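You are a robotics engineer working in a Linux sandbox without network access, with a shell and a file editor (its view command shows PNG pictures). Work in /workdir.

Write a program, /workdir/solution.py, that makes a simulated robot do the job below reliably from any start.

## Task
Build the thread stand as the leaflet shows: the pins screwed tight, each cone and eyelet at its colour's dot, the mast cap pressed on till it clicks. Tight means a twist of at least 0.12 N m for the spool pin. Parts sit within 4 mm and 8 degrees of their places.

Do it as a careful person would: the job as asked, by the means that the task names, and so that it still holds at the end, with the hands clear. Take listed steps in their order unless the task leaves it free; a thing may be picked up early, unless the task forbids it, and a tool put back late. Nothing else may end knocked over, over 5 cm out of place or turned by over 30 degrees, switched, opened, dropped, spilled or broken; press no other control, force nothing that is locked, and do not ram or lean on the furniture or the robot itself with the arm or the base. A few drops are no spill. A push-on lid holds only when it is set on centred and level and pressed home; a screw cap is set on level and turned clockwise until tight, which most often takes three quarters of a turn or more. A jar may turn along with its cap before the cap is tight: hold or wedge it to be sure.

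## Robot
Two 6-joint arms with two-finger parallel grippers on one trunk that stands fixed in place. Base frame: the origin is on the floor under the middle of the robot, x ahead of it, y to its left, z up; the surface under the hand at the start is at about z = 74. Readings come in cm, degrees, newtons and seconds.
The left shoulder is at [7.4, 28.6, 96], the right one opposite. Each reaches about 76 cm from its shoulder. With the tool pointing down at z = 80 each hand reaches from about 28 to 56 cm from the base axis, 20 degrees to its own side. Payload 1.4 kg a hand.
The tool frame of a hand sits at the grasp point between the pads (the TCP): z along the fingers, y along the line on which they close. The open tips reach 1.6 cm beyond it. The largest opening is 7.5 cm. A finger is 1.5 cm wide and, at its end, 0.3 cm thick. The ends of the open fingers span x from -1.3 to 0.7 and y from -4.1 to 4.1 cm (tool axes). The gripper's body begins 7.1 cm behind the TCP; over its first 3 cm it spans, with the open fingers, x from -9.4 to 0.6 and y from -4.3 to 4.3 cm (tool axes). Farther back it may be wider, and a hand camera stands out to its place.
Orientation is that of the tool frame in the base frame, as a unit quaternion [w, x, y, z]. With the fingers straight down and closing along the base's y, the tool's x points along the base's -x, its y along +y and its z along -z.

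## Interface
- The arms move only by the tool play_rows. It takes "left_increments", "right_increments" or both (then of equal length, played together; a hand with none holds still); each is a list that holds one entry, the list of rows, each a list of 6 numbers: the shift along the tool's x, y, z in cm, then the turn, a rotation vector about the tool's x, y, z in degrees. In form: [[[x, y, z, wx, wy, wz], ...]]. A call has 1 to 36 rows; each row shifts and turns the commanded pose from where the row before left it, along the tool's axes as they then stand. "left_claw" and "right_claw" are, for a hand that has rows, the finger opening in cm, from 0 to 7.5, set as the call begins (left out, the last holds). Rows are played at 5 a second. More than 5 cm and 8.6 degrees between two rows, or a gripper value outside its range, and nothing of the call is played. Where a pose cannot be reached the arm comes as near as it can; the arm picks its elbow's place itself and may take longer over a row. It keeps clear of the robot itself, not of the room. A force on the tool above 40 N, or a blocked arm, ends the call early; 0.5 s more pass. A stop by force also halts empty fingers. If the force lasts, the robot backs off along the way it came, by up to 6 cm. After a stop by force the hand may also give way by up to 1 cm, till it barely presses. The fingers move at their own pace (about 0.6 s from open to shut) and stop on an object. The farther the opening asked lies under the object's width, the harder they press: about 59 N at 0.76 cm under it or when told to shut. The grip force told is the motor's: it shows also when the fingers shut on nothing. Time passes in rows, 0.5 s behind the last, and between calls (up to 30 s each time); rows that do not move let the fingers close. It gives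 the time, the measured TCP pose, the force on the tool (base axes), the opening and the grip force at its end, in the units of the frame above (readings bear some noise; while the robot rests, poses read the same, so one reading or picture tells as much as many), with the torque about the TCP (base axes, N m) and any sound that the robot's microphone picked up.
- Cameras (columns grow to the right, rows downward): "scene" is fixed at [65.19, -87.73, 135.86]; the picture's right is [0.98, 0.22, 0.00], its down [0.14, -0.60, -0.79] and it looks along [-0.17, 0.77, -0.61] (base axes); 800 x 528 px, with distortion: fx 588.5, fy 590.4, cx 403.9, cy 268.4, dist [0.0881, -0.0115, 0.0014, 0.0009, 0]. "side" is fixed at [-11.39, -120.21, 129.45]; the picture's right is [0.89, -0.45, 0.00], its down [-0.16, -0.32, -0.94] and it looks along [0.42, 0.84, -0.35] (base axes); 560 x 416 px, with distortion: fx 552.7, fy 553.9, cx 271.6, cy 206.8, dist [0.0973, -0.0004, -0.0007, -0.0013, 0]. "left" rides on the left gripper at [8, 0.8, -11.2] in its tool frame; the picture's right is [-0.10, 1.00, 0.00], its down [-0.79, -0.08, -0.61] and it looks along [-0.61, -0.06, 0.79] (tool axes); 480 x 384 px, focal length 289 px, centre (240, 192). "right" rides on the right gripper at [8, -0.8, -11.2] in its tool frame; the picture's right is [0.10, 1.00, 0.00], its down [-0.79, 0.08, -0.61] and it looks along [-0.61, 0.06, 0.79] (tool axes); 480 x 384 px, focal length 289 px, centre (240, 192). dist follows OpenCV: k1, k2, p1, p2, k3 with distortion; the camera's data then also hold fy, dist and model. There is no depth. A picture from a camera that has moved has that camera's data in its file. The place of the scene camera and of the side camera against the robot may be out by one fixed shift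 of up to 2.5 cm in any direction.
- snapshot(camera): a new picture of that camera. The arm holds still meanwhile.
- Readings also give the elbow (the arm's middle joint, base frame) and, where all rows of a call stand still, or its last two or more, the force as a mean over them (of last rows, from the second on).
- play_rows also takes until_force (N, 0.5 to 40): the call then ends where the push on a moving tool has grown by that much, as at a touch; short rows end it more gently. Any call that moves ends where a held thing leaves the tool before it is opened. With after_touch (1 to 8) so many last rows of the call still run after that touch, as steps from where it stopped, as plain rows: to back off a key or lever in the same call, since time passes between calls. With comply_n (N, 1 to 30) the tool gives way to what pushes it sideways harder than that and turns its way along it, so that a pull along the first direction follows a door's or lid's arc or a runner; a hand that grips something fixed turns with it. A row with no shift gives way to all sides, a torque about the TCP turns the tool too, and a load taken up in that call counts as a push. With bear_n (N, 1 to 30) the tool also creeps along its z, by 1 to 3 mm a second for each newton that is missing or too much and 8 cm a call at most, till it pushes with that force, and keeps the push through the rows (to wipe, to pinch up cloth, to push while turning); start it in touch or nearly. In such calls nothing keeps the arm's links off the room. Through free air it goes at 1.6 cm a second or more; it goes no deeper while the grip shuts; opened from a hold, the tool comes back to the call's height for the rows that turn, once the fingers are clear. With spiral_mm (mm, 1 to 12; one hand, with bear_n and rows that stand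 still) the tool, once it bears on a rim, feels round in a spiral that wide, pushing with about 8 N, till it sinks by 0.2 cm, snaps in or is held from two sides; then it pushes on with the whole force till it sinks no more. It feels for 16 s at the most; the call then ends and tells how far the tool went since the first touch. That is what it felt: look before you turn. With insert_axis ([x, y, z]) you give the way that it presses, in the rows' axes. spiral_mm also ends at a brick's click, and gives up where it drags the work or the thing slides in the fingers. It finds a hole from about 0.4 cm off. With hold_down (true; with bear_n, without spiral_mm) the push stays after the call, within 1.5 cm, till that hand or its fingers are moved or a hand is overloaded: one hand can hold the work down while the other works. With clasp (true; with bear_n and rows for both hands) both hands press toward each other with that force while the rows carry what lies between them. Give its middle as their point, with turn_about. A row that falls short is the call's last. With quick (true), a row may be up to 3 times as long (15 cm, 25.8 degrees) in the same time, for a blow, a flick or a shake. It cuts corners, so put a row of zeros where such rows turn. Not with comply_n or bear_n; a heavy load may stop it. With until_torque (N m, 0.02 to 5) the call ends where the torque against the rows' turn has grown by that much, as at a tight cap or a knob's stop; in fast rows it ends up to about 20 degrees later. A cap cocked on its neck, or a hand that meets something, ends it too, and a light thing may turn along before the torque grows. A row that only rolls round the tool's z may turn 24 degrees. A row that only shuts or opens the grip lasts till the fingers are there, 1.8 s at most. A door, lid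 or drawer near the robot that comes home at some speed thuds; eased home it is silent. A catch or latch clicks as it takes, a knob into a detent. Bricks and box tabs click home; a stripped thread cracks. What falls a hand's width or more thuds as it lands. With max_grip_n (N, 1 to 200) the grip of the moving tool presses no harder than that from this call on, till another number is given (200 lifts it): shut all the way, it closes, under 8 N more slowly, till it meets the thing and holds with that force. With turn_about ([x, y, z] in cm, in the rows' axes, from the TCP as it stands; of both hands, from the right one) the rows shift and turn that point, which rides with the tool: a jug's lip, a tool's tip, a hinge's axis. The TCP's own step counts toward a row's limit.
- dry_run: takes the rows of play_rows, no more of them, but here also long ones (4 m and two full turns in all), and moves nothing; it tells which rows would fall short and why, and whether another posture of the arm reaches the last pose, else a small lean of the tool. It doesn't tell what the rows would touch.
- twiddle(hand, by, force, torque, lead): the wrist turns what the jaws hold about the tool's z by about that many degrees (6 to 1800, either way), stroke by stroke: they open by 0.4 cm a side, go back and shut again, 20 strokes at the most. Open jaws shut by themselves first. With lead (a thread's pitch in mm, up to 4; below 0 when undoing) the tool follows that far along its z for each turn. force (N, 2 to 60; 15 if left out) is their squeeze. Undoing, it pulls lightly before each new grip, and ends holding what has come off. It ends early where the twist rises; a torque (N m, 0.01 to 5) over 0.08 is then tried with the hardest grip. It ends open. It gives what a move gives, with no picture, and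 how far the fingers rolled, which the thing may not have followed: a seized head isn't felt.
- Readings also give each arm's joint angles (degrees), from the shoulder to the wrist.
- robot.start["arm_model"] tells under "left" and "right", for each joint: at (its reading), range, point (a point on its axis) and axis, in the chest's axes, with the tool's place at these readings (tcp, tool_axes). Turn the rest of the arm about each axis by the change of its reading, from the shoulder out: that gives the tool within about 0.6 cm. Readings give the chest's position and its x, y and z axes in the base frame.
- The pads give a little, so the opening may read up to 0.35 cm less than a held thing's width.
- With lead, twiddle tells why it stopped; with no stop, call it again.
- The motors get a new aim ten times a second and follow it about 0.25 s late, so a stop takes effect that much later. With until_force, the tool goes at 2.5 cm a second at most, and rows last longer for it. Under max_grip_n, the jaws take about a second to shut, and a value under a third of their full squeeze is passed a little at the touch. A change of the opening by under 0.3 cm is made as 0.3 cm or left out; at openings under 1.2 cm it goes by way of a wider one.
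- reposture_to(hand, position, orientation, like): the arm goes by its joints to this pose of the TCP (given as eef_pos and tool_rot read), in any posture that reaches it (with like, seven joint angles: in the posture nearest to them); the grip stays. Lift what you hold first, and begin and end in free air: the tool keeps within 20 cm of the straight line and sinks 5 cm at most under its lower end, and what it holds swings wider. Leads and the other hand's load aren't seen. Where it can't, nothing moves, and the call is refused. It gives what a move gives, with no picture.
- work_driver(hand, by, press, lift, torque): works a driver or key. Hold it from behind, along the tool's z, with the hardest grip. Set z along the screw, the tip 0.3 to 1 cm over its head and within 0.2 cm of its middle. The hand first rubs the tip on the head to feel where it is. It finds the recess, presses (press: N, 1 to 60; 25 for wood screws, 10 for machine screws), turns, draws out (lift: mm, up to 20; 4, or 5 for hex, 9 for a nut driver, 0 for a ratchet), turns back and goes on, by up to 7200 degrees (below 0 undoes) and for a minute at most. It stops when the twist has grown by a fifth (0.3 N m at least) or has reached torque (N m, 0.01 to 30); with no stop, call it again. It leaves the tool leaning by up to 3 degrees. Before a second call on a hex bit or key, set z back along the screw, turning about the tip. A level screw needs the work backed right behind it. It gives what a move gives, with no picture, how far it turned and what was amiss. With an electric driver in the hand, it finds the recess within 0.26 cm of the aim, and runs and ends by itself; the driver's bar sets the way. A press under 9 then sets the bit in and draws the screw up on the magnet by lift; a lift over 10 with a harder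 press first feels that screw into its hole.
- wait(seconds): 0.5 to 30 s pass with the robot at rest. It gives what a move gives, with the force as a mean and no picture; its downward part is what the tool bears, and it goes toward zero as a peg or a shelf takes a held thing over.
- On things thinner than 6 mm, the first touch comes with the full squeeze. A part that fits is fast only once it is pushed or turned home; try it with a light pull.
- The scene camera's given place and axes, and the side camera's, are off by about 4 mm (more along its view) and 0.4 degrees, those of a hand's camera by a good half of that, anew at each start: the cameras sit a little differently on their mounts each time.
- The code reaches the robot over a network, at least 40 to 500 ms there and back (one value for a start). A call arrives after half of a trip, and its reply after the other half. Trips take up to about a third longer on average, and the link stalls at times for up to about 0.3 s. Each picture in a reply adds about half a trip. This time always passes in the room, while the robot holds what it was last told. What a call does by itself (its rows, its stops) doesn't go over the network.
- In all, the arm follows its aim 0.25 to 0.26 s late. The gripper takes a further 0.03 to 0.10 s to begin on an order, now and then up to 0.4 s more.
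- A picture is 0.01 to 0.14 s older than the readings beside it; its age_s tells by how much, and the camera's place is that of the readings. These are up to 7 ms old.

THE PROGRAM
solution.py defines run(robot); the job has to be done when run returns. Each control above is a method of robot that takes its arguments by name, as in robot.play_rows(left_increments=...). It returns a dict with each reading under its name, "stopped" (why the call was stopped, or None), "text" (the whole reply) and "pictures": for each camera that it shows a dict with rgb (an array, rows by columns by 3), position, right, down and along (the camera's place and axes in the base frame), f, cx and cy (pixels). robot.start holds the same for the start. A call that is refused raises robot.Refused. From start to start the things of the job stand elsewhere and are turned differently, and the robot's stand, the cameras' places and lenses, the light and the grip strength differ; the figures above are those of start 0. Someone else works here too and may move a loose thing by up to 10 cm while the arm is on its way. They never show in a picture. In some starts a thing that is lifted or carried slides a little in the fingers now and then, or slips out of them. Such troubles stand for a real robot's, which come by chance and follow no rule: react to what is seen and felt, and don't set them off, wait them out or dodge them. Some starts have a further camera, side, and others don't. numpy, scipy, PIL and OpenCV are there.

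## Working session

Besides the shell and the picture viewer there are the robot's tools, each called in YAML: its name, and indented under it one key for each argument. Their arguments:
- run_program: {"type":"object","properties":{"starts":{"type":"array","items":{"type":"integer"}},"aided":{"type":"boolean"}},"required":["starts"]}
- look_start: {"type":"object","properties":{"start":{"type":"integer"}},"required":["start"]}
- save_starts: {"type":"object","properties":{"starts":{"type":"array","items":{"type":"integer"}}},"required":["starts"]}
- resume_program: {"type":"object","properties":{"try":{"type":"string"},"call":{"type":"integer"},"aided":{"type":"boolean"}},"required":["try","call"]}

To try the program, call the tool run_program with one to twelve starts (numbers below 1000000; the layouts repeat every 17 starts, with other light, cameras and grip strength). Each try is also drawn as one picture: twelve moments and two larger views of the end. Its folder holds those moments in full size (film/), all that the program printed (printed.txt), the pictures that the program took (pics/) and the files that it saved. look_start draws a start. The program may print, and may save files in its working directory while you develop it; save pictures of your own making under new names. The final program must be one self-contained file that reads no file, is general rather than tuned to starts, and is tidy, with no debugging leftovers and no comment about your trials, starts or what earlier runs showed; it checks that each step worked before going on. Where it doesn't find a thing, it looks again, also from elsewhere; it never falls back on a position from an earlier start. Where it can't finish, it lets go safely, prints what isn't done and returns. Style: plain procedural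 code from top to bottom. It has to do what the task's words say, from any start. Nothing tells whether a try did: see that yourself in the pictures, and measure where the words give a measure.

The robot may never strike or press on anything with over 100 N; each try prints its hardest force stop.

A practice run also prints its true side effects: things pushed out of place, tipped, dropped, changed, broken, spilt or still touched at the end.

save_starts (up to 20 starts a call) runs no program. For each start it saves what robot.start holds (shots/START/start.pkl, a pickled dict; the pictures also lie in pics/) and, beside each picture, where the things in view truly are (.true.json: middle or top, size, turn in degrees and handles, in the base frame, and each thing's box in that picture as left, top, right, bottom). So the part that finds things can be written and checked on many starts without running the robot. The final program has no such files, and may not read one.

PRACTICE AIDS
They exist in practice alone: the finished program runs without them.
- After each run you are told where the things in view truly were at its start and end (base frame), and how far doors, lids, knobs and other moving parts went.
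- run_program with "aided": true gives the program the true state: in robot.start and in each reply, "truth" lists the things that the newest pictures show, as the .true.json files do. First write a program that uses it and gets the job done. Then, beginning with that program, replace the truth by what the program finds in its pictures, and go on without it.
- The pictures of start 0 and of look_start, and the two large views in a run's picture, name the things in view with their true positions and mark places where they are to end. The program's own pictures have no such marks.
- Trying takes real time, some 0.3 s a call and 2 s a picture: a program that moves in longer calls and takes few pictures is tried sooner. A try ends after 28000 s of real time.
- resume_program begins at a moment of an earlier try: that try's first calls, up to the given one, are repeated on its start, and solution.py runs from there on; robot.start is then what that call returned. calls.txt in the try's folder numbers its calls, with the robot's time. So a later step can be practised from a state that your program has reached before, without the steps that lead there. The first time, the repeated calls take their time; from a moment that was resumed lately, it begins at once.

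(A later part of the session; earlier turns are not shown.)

View /workdir/v/m1.png

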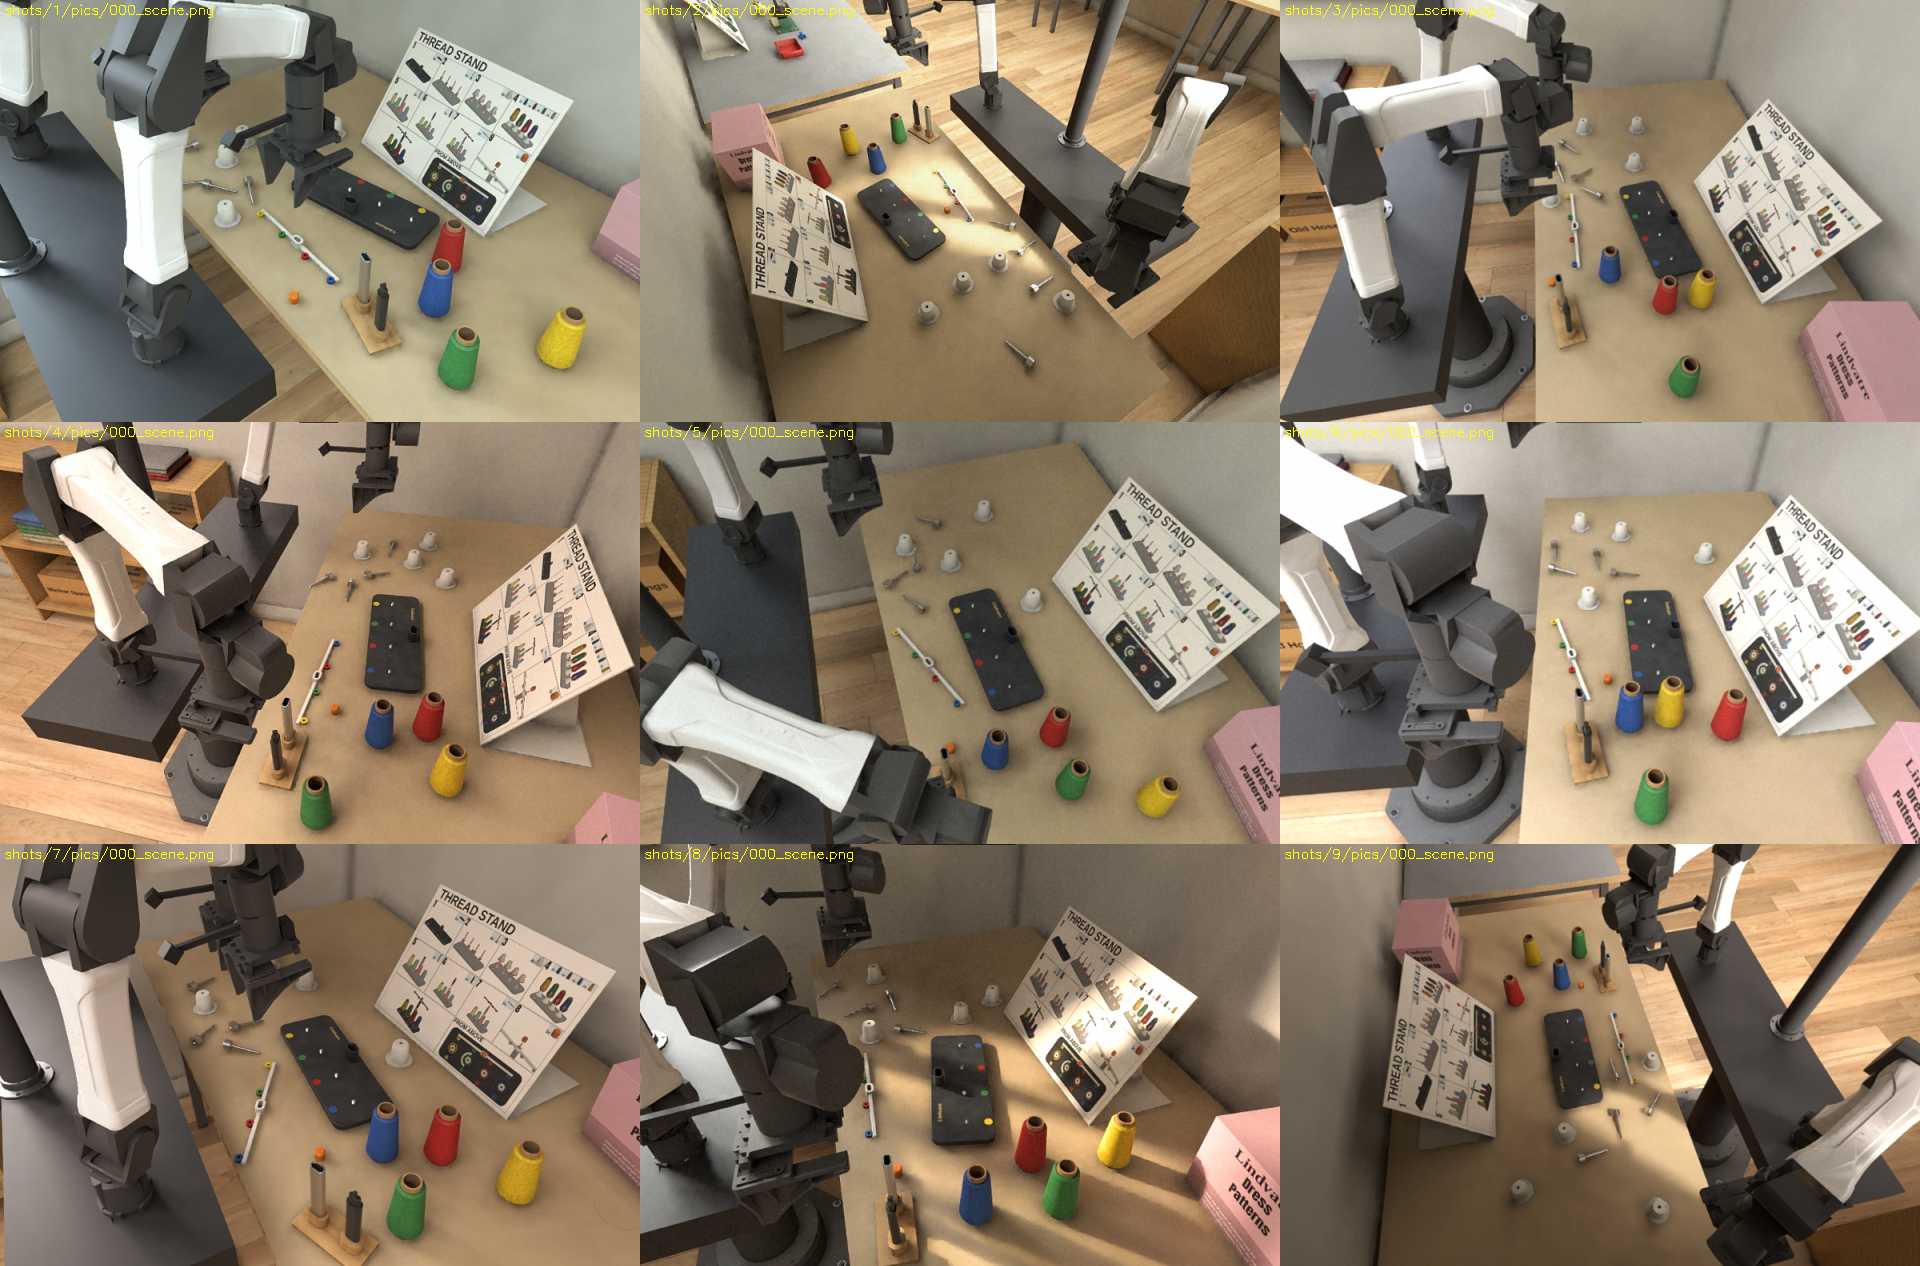

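View /workdir/v/m2.png

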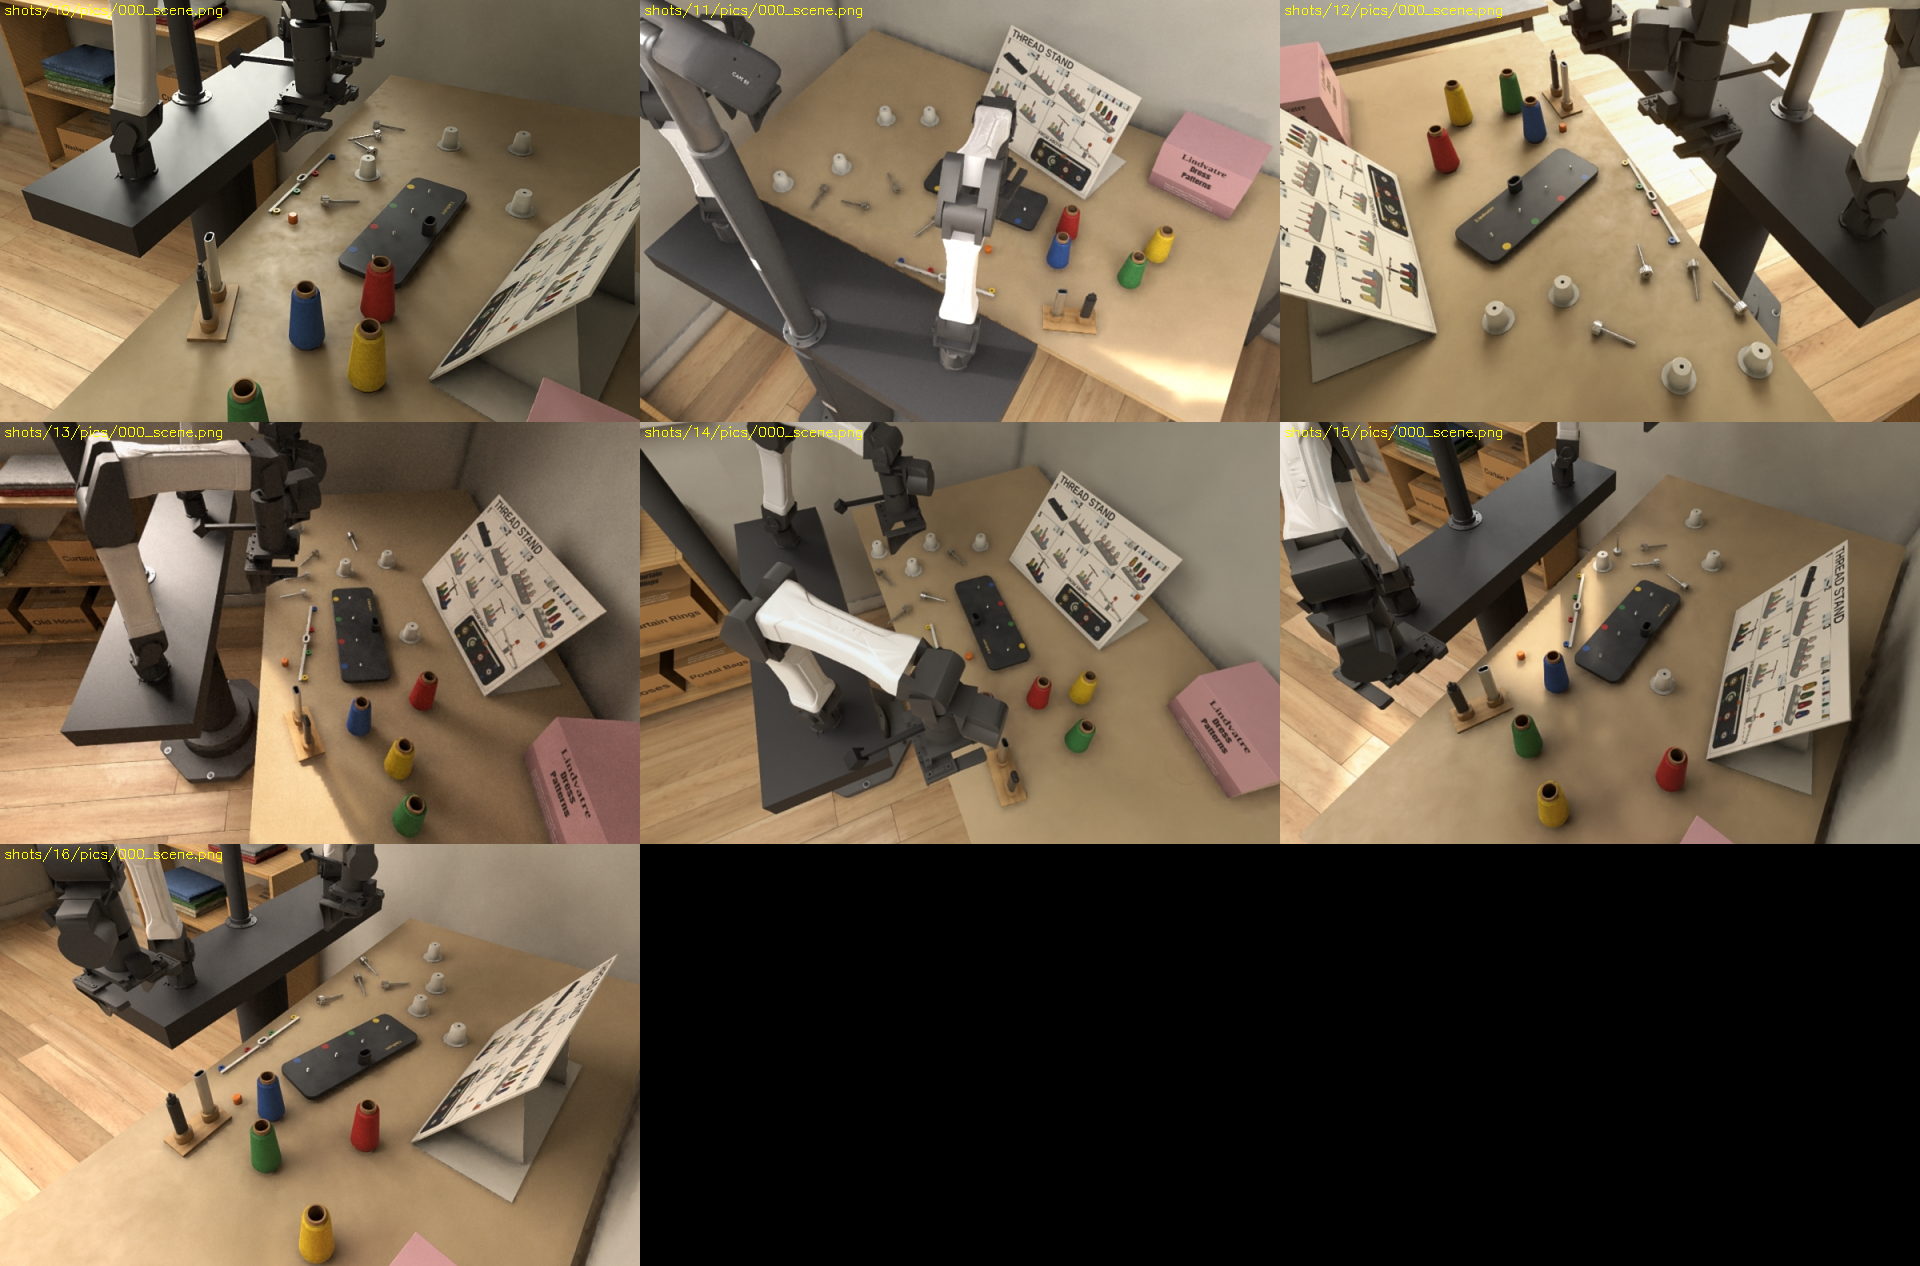

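```bash
cd /workdir; python3 -c "
import json,glob,pickle
for s in range(17):
    T={}
    for f in glob.glob(f'shots/{s}/pics/*.true.json'):
        for t in json.load(open(f))['things']:
            T[(t['name'],tuple(t['centre']))]=t
    d=pickle.load(open(f'shots/{s}/start.pkl','rb'))
    print('==',s,d['left_eef_pos'],d['right_eef_pos'],d['chest position'],'scene',d['pictures']['scene']['position'],d['pictures']['scene']['rgb'].shape,round(d['pictures']['scene']['f']), 'hand',d['pictures']['left']['rgb'].shape,d['pictures']['left']['f'])
    names=sorted(set(k[0] for k in T))
    for n in names:
        print('   ',n,[(t['centre'][0],t['centre'][1],t['centre'][2],int(t['yaw'])) if 'base' in n else (t['centre'][0],t['centre'][1],int(t['yaw'])) for k,t in T.items() if k[0]==n], [t['size'] for k,t in T.items() if k[0]==n][0] if s<3 else '')
" | cut -c1-200
python3 -c "
import cv2
i=cv2.imread('/workdir/shots/7/pics/000_scene.png')[40:350,460:780]
cv2.imwrite('/workdir/v/l.png',cv2.resize(i,None,fx=4,fy=4,interpolation=cv2.INTER_CUBIC))"
```

```text
== 0 [27.09, 3.89, 96.1] [27.49, -57.6, 96.12] [0.0, -0.01, 96.01] scene [ 65.19 -87.73 135.86] (528, 800, 3) 588 hand (384, 480, 3) 289.3
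    cone holder [(37.8, 31.8, -94), (32.2, 10.8, -100), (48.8, 24.2, 138), (35.9, 0.9, -5)] [5.4, 5.4, 4.4]
    mast extension [(35.6, -46.1, -91)] [2.4, 1.4, 12.6]
    mast tube [(35.7, -39.7, -91)] [2.4, 1.4, 12.5]
    spool pin [(42.5, -7.6, 118), (41.0, 14.3, 31), (52.2, 12.7, 92), (35.7, 22.8, -118)] [2.1, 2.1, 8.0]
    thread cone [(60.1, -53.2, 54), (46.3, -50.6, 136), (61.6, -34.1, -16), (57.5, -42.8, -113)] [5.5, 5.5, 11.0]
    thread guide [(35.0, -18.6, -98)] [26.0, 2.6, 1.4]
    thread stand base [(58.2, -10.9, 76.2, 71)] [33.0, 12.4, 4.4]
== 1 [27.1, 4.14, 99.9] [32.79, -22.04, 96.1] [0.01, -0.0, 96.0] scene [ -2.27 -77.61 148.44] (528, 800, 3) 655 hand (384, 480, 3) 289.3
    cone holder [(50.9, 23.1, 5), (32.5, -0.3, 16), (43.1, 18.2, 3), (71.9, 12.1, 89)] [5.4, 5.4, 4.4]
    mast extension [(37.4, -42.3, -106)] [2.4, 1.4, 12.6]
    mast tube [(39.1, -36.1, -106)] [2.4, 1.4, 12.5]
    spool pin [(41.1, 4.2, -113), (36.4, 9.5, -52), (31.9, 15.4, -20), (37.0, 29.3, 168)] [2.1, 2.1, 8.0]
    thread cone [(57.3, -62.2, 98), (41.9, -55.0, -34), (58.8, -38.1, -119), (49.4, -43.6, -57)] [5.5, 5.5, 11.0]
    thread guide [(39.4, -15.5, -90)] [26.0, 2.6, 1.4]
    thread stand base [(58.3, -14.3, 76.2, 103)] [33.0, 12.4, 4.4]
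== 2 [26.62, 45.53, 95.98] [25.33, -46.69, 101.31] [-0.01, 0.0, 96.02] scene [ 73.1   57.06 158.41] (528, 800, 3) 432 hand (384, 480, 3) 289.3
    cone holder [(37.6, 20.9, -60), (49.5, 21.2, 3), (29.8, 39.0, -5), (61.3, 23.7, -102)] [5.4, 5.4, 4.4]
    mast extension [(30.1, -44.7, -73)] [2.4, 1.4, 12.6]
    mast tube [(28.2, -38.6, -73)] [2.4, 1.4, 12.5]
    spool pin [(29.0, 10.4, -53), (27.6, 20.8, -168), (31.3, 32.2, -175), (47.5, 43.0, -74)] [2.1, 2.1, 8.0]
    thread cone [(56.2, -45.7, -140), (38.7, -42.9, -98), (70.0, -34.8, -19), (51.9, -31.7, -40)] [5.5, 5.5, 11.0]
    thread guide [(35.3, -8.7, 87)] [26.0, 2.6, 1.4]
    thread stand base [(54.5, -8.5, 76.2, -81)] [33.0, 12.4, 4.4]
== 3 [35.55, 17.45, 96.1] [30.82, -12.82, 100.64] [0.01, -0.0, 96.0] scene [ 40.09 -69.75 158.58] (528, 800, 3) 484 hand (384, 480, 3) 289.3
    cone holder [(36.9, 10.1, -92), (49.4, 42.5, -157), (63.6, 22.2, -21), (67.9, 41.0, -46)] 
    mast extension [(39.6, -31.0, -80)] 
    mast tube [(38.5, -24.7, -80)] 
    spool pin [(48.7, 11.8, 137), (47.1, 20.1, 37), (40.1, 21.3, -77), (44.0, 33.1, -45)] 
    thread cone [(70.6, -26.2, -93), (61.5, -44.5, 35), (62.0, -27.0, -86), (50.5, -17.4, 61)] 
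    thread guide [(42.6, -1.0, -90)] 
    thread stand base [(65.5, -3.3, 76.2, -81)] 
== 4 [37.06, 29.73, 96.04] [28.65, -42.49, 95.88] [-0.02, -0.01, 96.0] scene [ 52.49 -76.48 148.61] (528, 800, 3) 547 hand (384, 480, 3) 289.3
    cone holder [(53.5, 37.4, 85), (37.8, 38.9, -44), (57.2, 48.5, -159), (63.3, 29.8, 43)] 
    mast extension [(35.8, -37.8, -90)] 
    mast tube [(35.9, -31.4, -90)] 
    spool pin [(37.6, 19.1, -91), (28.7, 22.0, -131), (44.1, 29.3, 31), (46.1, 43.6, -97)] 
    thread cone [(65.6, -32.5, 102), (44.5, -43.8, -108), (61.5, -22.2, -80), (52.6, -26.1, 151)] 
    thread guide [(37.3, -13.6, 86)] 
    thread stand base [(52.1, 2.8, 76.2, -84)] 
== 5 [28.52, 17.32, 102.84] [26.72, -45.31, 95.9] [-0.0, 0.0, 95.99] scene [ 33.65 -60.97 165.84] (528, 800, 3) 582 hand (384, 480, 3) 289.3
    cone holder [(42.8, 34.5, -78), (53.2, 25.5, 106), (69.4, 6.8, -132), (67.5, 42.2, -126)] 
    mast extension [(37.2, -36.9, -94)] 
    mast tube [(37.6, -30.5, -94)] 
    spool pin [(40.6, 14.8, 119), (44.1, 26.2, -53), (38.3, 24.2, 35), (51.2, 43.7, 138)] 
    thread cone [(73.6, -44.8, 18), (60.1, -38.3, 73), (61.0, -27.8, 44), (48.0, -29.0, 53)] 
    thread guide [(39.8, -4.0, -67)] 
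    thread stand base [(56.0, -3.0, 76.2, -87)] 
== 6 [26.86, 44.87, 100.94] [25.14, -47.47, 100.98] [-0.0, 0.02, 96.01] scene [ 42.11 -79.1  146.42] (528, 800, 3) 556 hand (384, 480, 3) 289.3
    cone holder [(78.5, 24.8, 115), (45.0, 6.8, 82), (55.9, 37.8, -115), (43.7, 44.1, -53)] 
    mast extension [(43.3, -38.8, -80)] 
    mast tube [(42.2, -32.5, -80)] 
    spool pin [(55.3, 18.2, -6), (48.1, 25.1, -90), (38.5, 20.5, -19), (36.0, 29.9, -87)] 
    thread cone [(59.1, -29.2, -6), (53.3, -47.2, -7), (69.5, -32.5, -94), (51.5, -30.0, -175)] 
    thread guide [(40.1, -11.7, -75)] 
    thread stand base [(59.7, -6.9, 76.2, -91)] 
== 7 [31.98, 9.59, 96.04] [30.6, -13.23, 98.61] [0.01, 0.0, 96.0] scene [  9.69 -77.81 144.17] (528, 800, 3) 642 hand (384, 480, 3) 289.3
    cone holder [(56.4, 23.2, -176), (30.7, 24.5, -80), (51.7, 36.3, 179), (61.7, -11.5, -70)] 
    mast extension [(32.4, -44.2, -66)] 
    mast tube [(29.8, -38.3, -66)] 
    spool pin [(33.3, 5.7, -40), (27.6, 14.5, 40), (37.2, 13.6, 2), (33.1, 35.1, 25)] 
    thread cone [(60.0, -47.0, 135), (41.2, -44.5, -11), (53.9, -36.0, 13), (45.4, -31.2, -75)] 
    thread guide [(30.1, -12.0, -124)] 
    thread stand base [(47.7, -8.0, 76.2, -94)] 
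== 8 [32.4, 8.39, 96.09] [22.56, -50.49, 99.02] [-0.0, 0.0, 95.99] scene [ 34.13 -86.27 142.19] (528, 800, 3) 564 hand (384, 480, 3) 289.3
    cone holder [(38.6, 5.1, 75), (72.7, 11.2, 140), (44.3, 32.9, -126), (62.2, 6.1, -135)] 
    mast extension [(34.3, -49.6, -97)] 
    mast tube [(35.1, -43.3, -97)] 
    spool pin [(48.4, 4.2, -24), (46.5, 18.6, -88), (37.2, 17.1, -168), (30.8, 29.9, -146)] 
    thread cone [(74.9, -45.0, -2), (61.0, -51.0, 125), (60.2, -41.4, 94), (47.6, -47.8, -126)] 
    thread guide [(34.9, -14.0, -94)] 
    thread stand base [(54.1, -18.2, 76.2, 76)] 
== 9 [27.97, 43.17, 95.81] [28.03, -18.16, 102.09] [-0.0, -0.0, 96.0] scene [ 57.79  47.03 169.  ] (528, 800, 3) 465 hand (384, 480, 3) 289.3
    cone holder [(30.7, -3.6, -6), (71.7, 23.8, -63), (59.0, 12.1, 43), (40.9, 35.1, -129)] 
    mast extension [(36.4, -42.4, -89)] 
    mast tube [(36.4, -36.0, -89)] 
    spool pin [(42.1, -4.1, -88), (44.7, 12.9, 89), (33.6, 9.0, -132), (52.8, 19.1, -173)] 
    thread cone [(59.0, -52.0, -131), (42.7, -52.2, -130), (66.9, -35.8, 83), (51.1, -39.2, -96)] 
    thread guide [(37.6, -11.0, -90)] 
    thread stand base [(53.0, -11.0, 76.2, -90)] 
== 10 [26.83, 5.09, 96.04] [33.51, -20.79, 95.99] [0.01, 0.01, 96.02] scene [ 76.32 -95.13 141.61] (528, 800, 3) 701 hand (384, 480, 3) 289.3
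    cone holder [(49.6, 25.3, -66), (69.7, 6.1, -48), (37.2, 5.0, 135), (65.0, 30.2, -109)] 
    mast extension [(32.4, -47.1, -66)] 
    mast tube [(29.8, -41.2, -66)] 
    spool pin [(36.6, -7.7, 35), (32.2, 14.7, 148), (30.3, 19.3, -147), (33.9, 26.7, 15)] 
    thread cone [(58.1, -45.0, -51), (48.4, -60.4, -66), (54.7, -32.5, -69), (47.1, -42.4, 111)] 
    thread guide [(26.1, -4.1, 88)] 
    thread stand base [(51.7, -10.1, 76.2, -96)] 
== 11 [28.27, 42.8, 96.06] [34.12, -19.94, 96.1] [-0.0, -0.01, 96.0] scene [-31.37 -53.36 194.19] (528, 800, 3) 701 hand (384, 480, 3) 289.3
    cone holder [(70.1, 17.5, 62), (41.5, 28.9, -85), (63.7, 29.0, -138), (28.5, 38.8, 62)] 
    mast extension [(31.8, -48.6, -65)] 
    mast tube [(29.1, -42.8, -65)] 
    spool pin [(35.9, -3.1, 161), (43.9, 13.1, 54), (32.5, 17.7, 100), (29.3, 27.4, -174)] 
    thread cone [(57.6, -56.9, -165), (47.3, -53.8, -23), (52.3, -35.4, 103), (43.7, -36.7, -66)] 
    thread guide [(25.4, -15.0, 99)] 
    thread stand base [(53.3, -10.9, 76.2, -87)] 
== 12 [29.99, 14.85, 101.16] [29.25, -16.04, 100.36] [-0.0, 0.0, 96.01] scene [ 69.48  61.07 152.96] (528, 800, 3) 608 hand (384, 480, 3) 289.3
    cone holder [(32.1, 39.4, -165), (44.8, 36.1, -12), (55.5, 13.7, 3), (67.9, 13.3, 52)] 
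    mast extension [(33.2, -42.5, -88)] 
    mast tube [(33.0, -36.1, -88)] 
    spool pin [(38.9, 13.5, -107), (32.5, 22.2, 65), (50.9, 25.2, 132), (28.9, 27.4, -85)] 
    thread cone [(58.3, -43.4, -132), (45.2, -42.4, -31), (65.7, -29.0, 130), (44.2, -29.7, -110)] 
    thread guide [(29.6, 0.2, 85)] 
    thread stand base [(52.8, -10.1, 76.2, -155)] 
== 13 [32.49, 7.91, 95.99] [28.89, -16.71, 99.95] [0.01, -0.0, 96.0] scene [ 39.39 -83.48 155.69] (528, 800, 3) 488 hand (384, 480, 3) 289.3
    cone holder [(66.9, -14.0, 19), (65.2, 16.8, -133), (36.5, 37.2, -162), (51.7, 13.5, -135)] 
    mast extension [(38.4, -43.9, -73)] 
    mast tube [(36.5, -37.8, -73)] 
    spool pin [(35.3, 3.2, -175), (36.4, 11.0, -174), (40.4, 19.7, -136), (55.8, 27.5, -77)] 
    thread cone [(57.0, -49.6, 40), (56.8, -60.0, -4), (65.3, -34.3, 148), (49.9, -40.0, 76)] 
    thread guide [(39.1, -14.3, 82)] 
    thread stand base [(53.0, -11.9, 76.2, -89)] 
== 14 [32.3, 8.47, 96.12] [22.79, -50.08, 98.98] [0.02, -0.02, 95.99] scene [ 23.55 -69.69 165.89] (528, 800, 3) 474 hand (384, 480, 3) 289.3
    cone holder [(30.9, 28.4, -106), (48.5, 25.2, -176), (64.0, 18.8, -139), (39.1, 16.4, 46)] 
    mast extension [(38.8, -56.4, -96)] 
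    mast tube [(39.5, -50.0, -96)] 
    spool pin [(41.3, 2.4, -35), (29.1, 0.1, -159), (29.8, 15.9, -66), (54.4, 15.9, -68)] 
    thread cone [(65.5, -42.3, -49), (58.2, -52.5, 3), (54.7, -39.6, 140), (40.4, -38.3, 92)] 
    thread guide [(35.2, -19.2, -97)] 
    thread stand base [(54.0, -11.6, 76.2, 87)] 
== 15 [25.71, 46.12, 101.77] [26.29, -46.12, 95.93] [0.0, -0.01, 96.01] scene [ 76.58 -60.61 155.17] (528, 800, 3) 528 hand (384, 480, 3) 289.3
    cone holder [(61.5, -10.2, -152), (28.7, 16.1, 18), (42.3, 48.1, 10), (54.6, 32.9, 2)] 
    mast extension [(30.2, -39.6, -119)] 
    mast tube [(33.2, -34.0, -119)] 
    spool pin [(49.5, 21.3, 157), (38.9, 22.5, -146), (29.5, 22.9, -109), (37.4, 31.0, 50)] 
    thread cone [(57.4, -45.2, 27), (45.6, -37.9, -11), (72.4, -28.5, 56), (41.5, -23.0, 24)] 
    thread guide [(31.7, -1.7, -63)] 
    thread stand base [(47.2, 0.0, 76.2, -91)] 
== 16 [27.32, 1.01, 96.01] [20.18, -51.74, 99.95] [0.01, -0.01, 96.0] scene [ 83.68 -79.51 144.64] (528, 800, 3) 543 hand (384, 480, 3) 289.3
    cone holder [(48.7, 20.3, 12), (62.3, 3.5, 123), (49.8, 8.5, 8), (40.4, 34.7, 117)] 
    mast extension [(33.5, -55.2, -92)] 
    mast tube [(33.6, -48.9, -92)] 
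    spool pin [(28.5, -1.3, 68), (31.7, 8.5, -41), (39.1, 14.9, 53), (28.5, 17.9, -23)] 
    thread cone [(66.2, -56.2, 21), (49.3, -49.6, -11), (61.3, -34.9, -92), (42.2, -40.4, 112)] 
    thread guide [(25.9, -25.8, -93)] 
    thread stand base [(45.5, -16.2, 76.2, -106)] 
```

View /workdir/v/l.png

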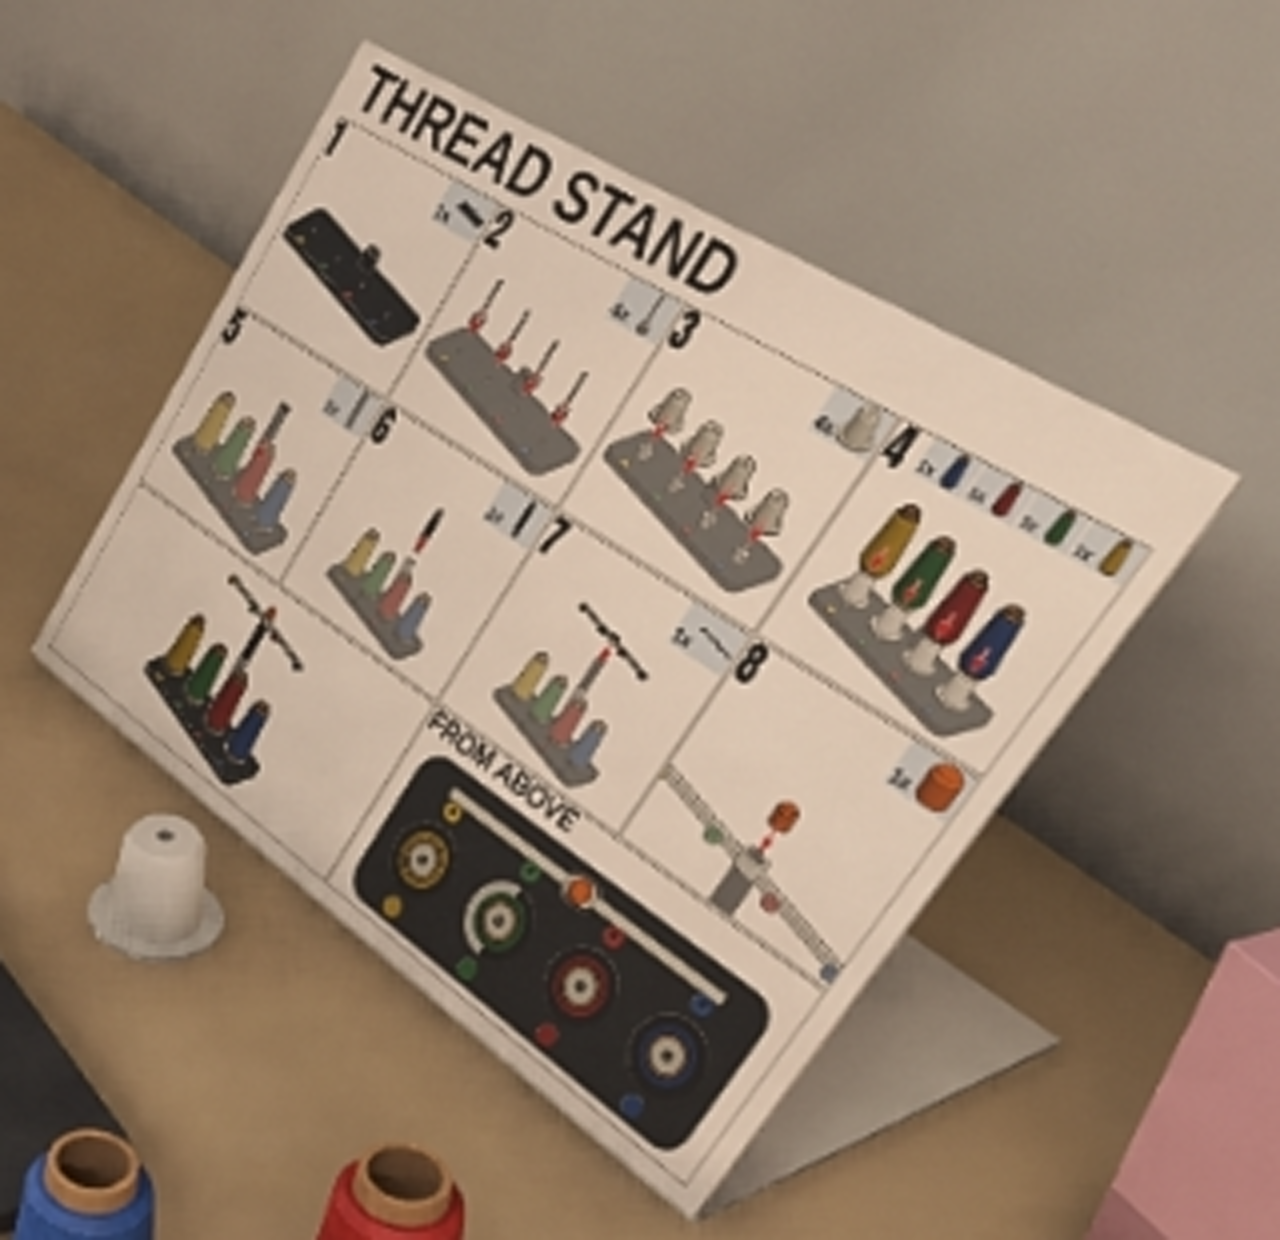

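```bash
cd /workdir; cat > solution.py <<'E'
import numpy as np, time, pickle, os, sys
def show(r,h='left'):
    print({k:v for k,v in r.items() if k not in ('text','pictures','truth') and not k.startswith('right' if h=='left' else 'left') and 'chest' not in k}, list(r.get('pictures',{})))
def run(robot):
    print(os.getcwd(), sys.version, [m for m in dir(robot) if not m.startswith('_')])
    try: print(os.listdir('/workdir'))
    except Exception as e: print(e)
    t=time.time()
    r=robot.play_rows(left_increments=[[[0,0,0,0,0,0]]*2]); print(r['text']); print(time.time()-t); show(r)
    for row,n in (([-2,0,0,0,0,0],5),([0,0,0,0,0,0],2),([2,0,0,0,0,0],5),([0,0,-2,0,0,0],5),([0,0,2,0,0,0],5),([0,0.1,0,0,0,0],1),([0,0.1,0,0,0,0],1),([0,0.1,0,0,0,0],1),([0,0.1,0,0,0,0],1),([0,0.1,0,0,0,0],1),([0,-0.1,0,0,0,0],1),([0,-0.1,0,0,0,0],1),([0,-0.1,0,0,0,0],1),([0,-0.1,0,0,0,0],1),([0,-0.1,0,0,0,0],1)):
        t=time.time(); r=robot.play_rows(left_increments=[[row]*n]); print(row,n,round(time.time()-t,2)); show(r)
    t=time.time(); r=robot.snapshot(camera='left'); print(time.time()-t, r['text'], r.keys())
    r=robot.dry_run(left_increments=[[[-20,0,0,0,0,0],[-10,0,0,0,0,0],[-10,0,0,0,0,0]]]); print(r)
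    r=robot.wait(seconds=0.5); print(r['text'])
    r=robot.play_rows(left_increments=[[[0,0,0,0,0,0]]*2],left_claw=0); print(r['text'])
    r=robot.snapshot(camera='left')
E
python3 - <<'E'
import pickle,numpy as np
for s in (0,3,7):
    d=pickle.load(open(f'/workdir/shots/{s}/start.pkl','rb'))
    for h in('left','right'):
        m=d['arm_model'][h]; P=np.array(m['point']);A=np.array(m['axis'])
        print(s,h,m['at'],'L',np.linalg.norm(P[3]-P[1]).round(2),np.linalg.norm(P[4]-P[3]).round(2),(P[5]-P[4]).round(2),(P[6]-P[4]).round(2),(np.array(m['tcp'])-P[6]).round(2),P[0],np.linalg.norm((P[1]-P[0])[:2]).round(2))
E
```

```text
0 left [45.73, 20.39, 0.0, 84.72, 74.74, 90.14, 45.56] L 26.41 25.22 [ 2.77 -2.84 -7.39] [ 2.000e-02 -1.000e-02 -1.093e+01] [-4.350e+00  1.000e-02 -1.312e+01] [ 6.   30.   -4.09] 1.99
0 right [-46.65, 23.44, 0.0, 80.48, 75.76, 90.39, -46.53] L 26.4 25.23 [ 2.74 -2.9  -7.38] [  0.02  -0.06 -10.93] [ -4.41  -0.11 -13.09] [  6.   -30.    -4.09] 1.99
3 left [20.4, 19.57, 0.0, 85.81, 74.27, 90.33, 20.23] L 26.41 25.22 [ 3.75 -1.39 -7.38] [ 7.000e-02 -1.000e-02 -1.093e+01] [ -4.29   0.06 -13.14] [ 6.   30.   -4.09] 2.0
3 right [30.37, 15.0, 0.0, 81.51, 83.36, 89.8, 30.25] L 26.4 25.22 [ 3.42  2.   -7.39] [ 1.000e-02  2.000e-02 -1.093e+01] [ -4.4    0.04 -13.1 ] [  6.   -30.    -4.09] 1.99
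7 left [33.83, 20.74, 0.0, 84.45, 74.74, 89.83, 33.63] L 26.4 25.23 [ 3.29 -2.2  -7.4 ] [ 0.000e+00 -1.000e-02 -1.093e+01] [ -4.41  -0.03 -13.1 ] [ 6.   30.   -4.09] 2.0
7 right [30.0, 14.03, 0.0, 87.41, 78.81, 89.88, 29.88] L 26.4 25.23 [ 3.39  1.96 -7.42] [ -0.04  -0.02 -10.93] [-4.470e+00 -1.000e-02 -1.308e+01] [  6.   -30.    -4.09] 2.0
```

run_program:
  starts: [0]
  aided: true

```text
start 0: the program ran to its end; ended at 19 s after 21 calls; force stops 0; side effects: none; picture: runs/002_start0/film.png
truly, at the start (base frame, cm): thread stand base middle [58.2, -10.9, 76.2], turned 71.0 degrees; cone holder middle [37.8, 31.8, 76.2], turned -94.0 degrees; thread cone middle [60.1, -53.2, 79.5], turned 54.0 degrees; cone holder middle [32.2, 10.8, 76.2], turned -100.0 degrees; thread cone middle [46.3, -50.6, 79.5], turned 136.0 degrees; cone holder middle [48.8, 24.2, 76.2], turned 138.0 degrees; thread cone middle [61.6, -34.1, 79.5], turned -16.0 degrees; cone holder middle [35.9, 0.9, 76.2], turned -5.0 degrees; thread cone middle [57.5, -42.8, 79.5], turned -113.0 degrees; mast tube middle [35.7, -39.7, 81.0], turned -91.0 degrees; mast extension middle [35.6, -46.1, 81.1], turned -91.0 degrees; thread guide middle [35.0, -18.6, 74.7], turned -98.0 degrees; spool pin middle [42.5, -7.6, 74.7], turned 118.0 degrees; spool pin middle [41.0, 14.3, 74.7], turned 31.0 degrees; spool pin middle [52.2, 12.7, 74.7], turned 92.0 degrees; spool pin middle [35.7, 22.8, 74.7], turned -118.0 degrees
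truly, at the end (base frame, cm): thread stand base middle [58.2, -10.9, 76.2], turned 71.0 degrees; cone holder middle [37.8, 31.8, 76.2], turned -94.0 degrees; thread cone middle [60.1, -53.2, 79.5], turned 54.0 degrees; cone holder middle [32.2, 10.8, 76.2], turned -100.0 degrees; thread cone middle [46.3, -50.6, 79.5], turned 136.0 degrees; cone holder middle [48.8, 24.2, 76.2], turned 138.0 degrees; thread cone middle [61.6, -34.1, 79.5], turned -16.0 degrees; cone holder middle [35.9, 0.9, 76.2], turned -5.0 degrees; thread cone middle [57.5, -42.8, 79.5], turned -113.0 degrees; mast tube middle [35.7, -39.7, 81.0], turned -91.0 degrees; mast extension middle [35.6, -46.1, 81.1], turned -91.0 degrees; thread guide middle [35.0, -18.6, 74.7], turned -98.0 degrees; spool pin middle [42.5, -7.6, 74.7], turned 118.0 degrees; spool pin middle [41.0, 14.3, 74.7], turned 31.0 degrees; spool pin middle [52.2, 12.7, 74.7], turned 92.0 degrees; spool pin middle [35.7, 22.8, 74.7], turned -118.0 degrees
e': [2.4, 1.4, 12.5], 'yaw': -91.0, 'tilt': 0, 'foot_top_z': [74.8, 87.3]}, {'name': 'mast extension', 'centre': [35.6, -46.1, 81.1], 'size': [2.4, 1.4, 12.6], 'yaw': -91.0, 'tilt': 0, 'foot_top_z': [74.8, 87.4]}, {'name': 'thread guide', 'centre': [35.0, -18.6, 74.7], 'size': [26.0, 2.6, 1.4], 'yaw': -98.0, 'tilt': 0, 'foot_top_z': [74.0, 75.4]}, {'name': 'spool pin', 'centre': [42.5, -7.6, 74.7], 'size': [2.1, 2.1, 8.0], 'yaw': 118.0, 'tilt': 97, 'foot_top_z': [73.2, 76.3]}, {'name': 'spool pin', 'centre': [41.0, 14.3, 74.7], 'size': [2.1, 2.1, 8.0], 'yaw': 31.0, 'tilt': 97, 'foot_top_z': [73.2, 76.3]}, {'name': 'spool pin', 'centre': [52.2, 12.7, 74.7], 'size': [2.1, 2.1, 8.0], 'yaw': 92.0, 'tilt': 97, 'foot_top_z': [73.2, 76.3]}, {'name': 'spool pin', 'centre': [35.7, 22.8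, 74.7], 'size': [2.1, 2.1, 8.0], 'yaw': -118.0, 'tilt': 97, 'foot_top_z': [73.2, 76.3]}], 'pictures': {}}
time: 17.7
left_eef_pos: [27.13, 3.99, 91.72]
left_tool_rot: [0.002, 0.003, 1.0, 0.0]
left_wrist_force: [-2.6, 2.5, -0.3]
left_mean force: [-1.39, 2.42, -0.68]
left_wrist_torque: [0.01, -0.05, 0.0]
left_width: 7.5
left_grasp_force: 0.0
left_joint angles: [45.6, 21.4, 0.0, 93.4, 65.0, 90.1, 45.3]
left_elbow: [14.11, 21.69, 120.59]
right_eef_pos: [27.52, -57.6, 96.12]
right_tool_rot: [-0.001, 0.001, 1.0, -0.004]
right_wrist_force: [-0.6, 0.1, -0.7]
right_mean force: [-0.43, 0.01, -0.15]
right_wrist_torque: [-0.03, -0.01, 0.0]
right_width: 7.5
right_grasp_force: 0.0
right_joint angles: [-46.7, 23.5, 0.0, 80.5, 75.8, 90.4, -46.5]
right_elbow: [14.61, -39.09, 120.19]
chest position: [0.0, -0.01, 96.01]
chest axes: [[1.0, 0.0, 0.0], [0.0, 1.0, 0.0], [0.0, 0.0, 1.0]]
time: 19.2
left_eef_pos: [27.05, 3.91, 91.68]
left_tool_rot: [0.003, 0.003, 1.0, -0.001]
left_wrist_force: [0.6, -0.1, 0.3]
left_mean force: [-0.04, 0.87, 0.38]
left_wrist_torque: [0.03, 0.01, -0.05]
left_width: 0.0
left_grasp_force: 38.6
left_joint angles: [45.8, 21.4, 0.0, 93.5, 64.9, 90.1, 45.4]
left_elbow: [14.11, 21.69, 120.59]
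right_eef_pos: [27.52, -57.61, 96.12]
right_tool_rot: [-0.001, 0.001, 1.0, -0.004]
right_wrist_force: [0.2, 0.7, -0.3]
right_mean force: [-0.59, 0.34, 0.11]
right_wrist_torque: [0.0, -0.01, 0.03]
right_width: 7.5
right_grasp_force: 0.1
right_joint angles: [-46.7, 23.5, 0.0, 80.5, 75.8, 90.4, -46.5]
right_elbow: [14.61, -39.09, 120.19]
left joints allow a turn about the tool's z of: [170.0, -70.0]
chest position: [0.0, -0.01, 96.01]
chest axes: [[1.0, 0.0, 0.0], [0.0, 1.0, 0.0], [0.0, 0.0, 1.0]]
```

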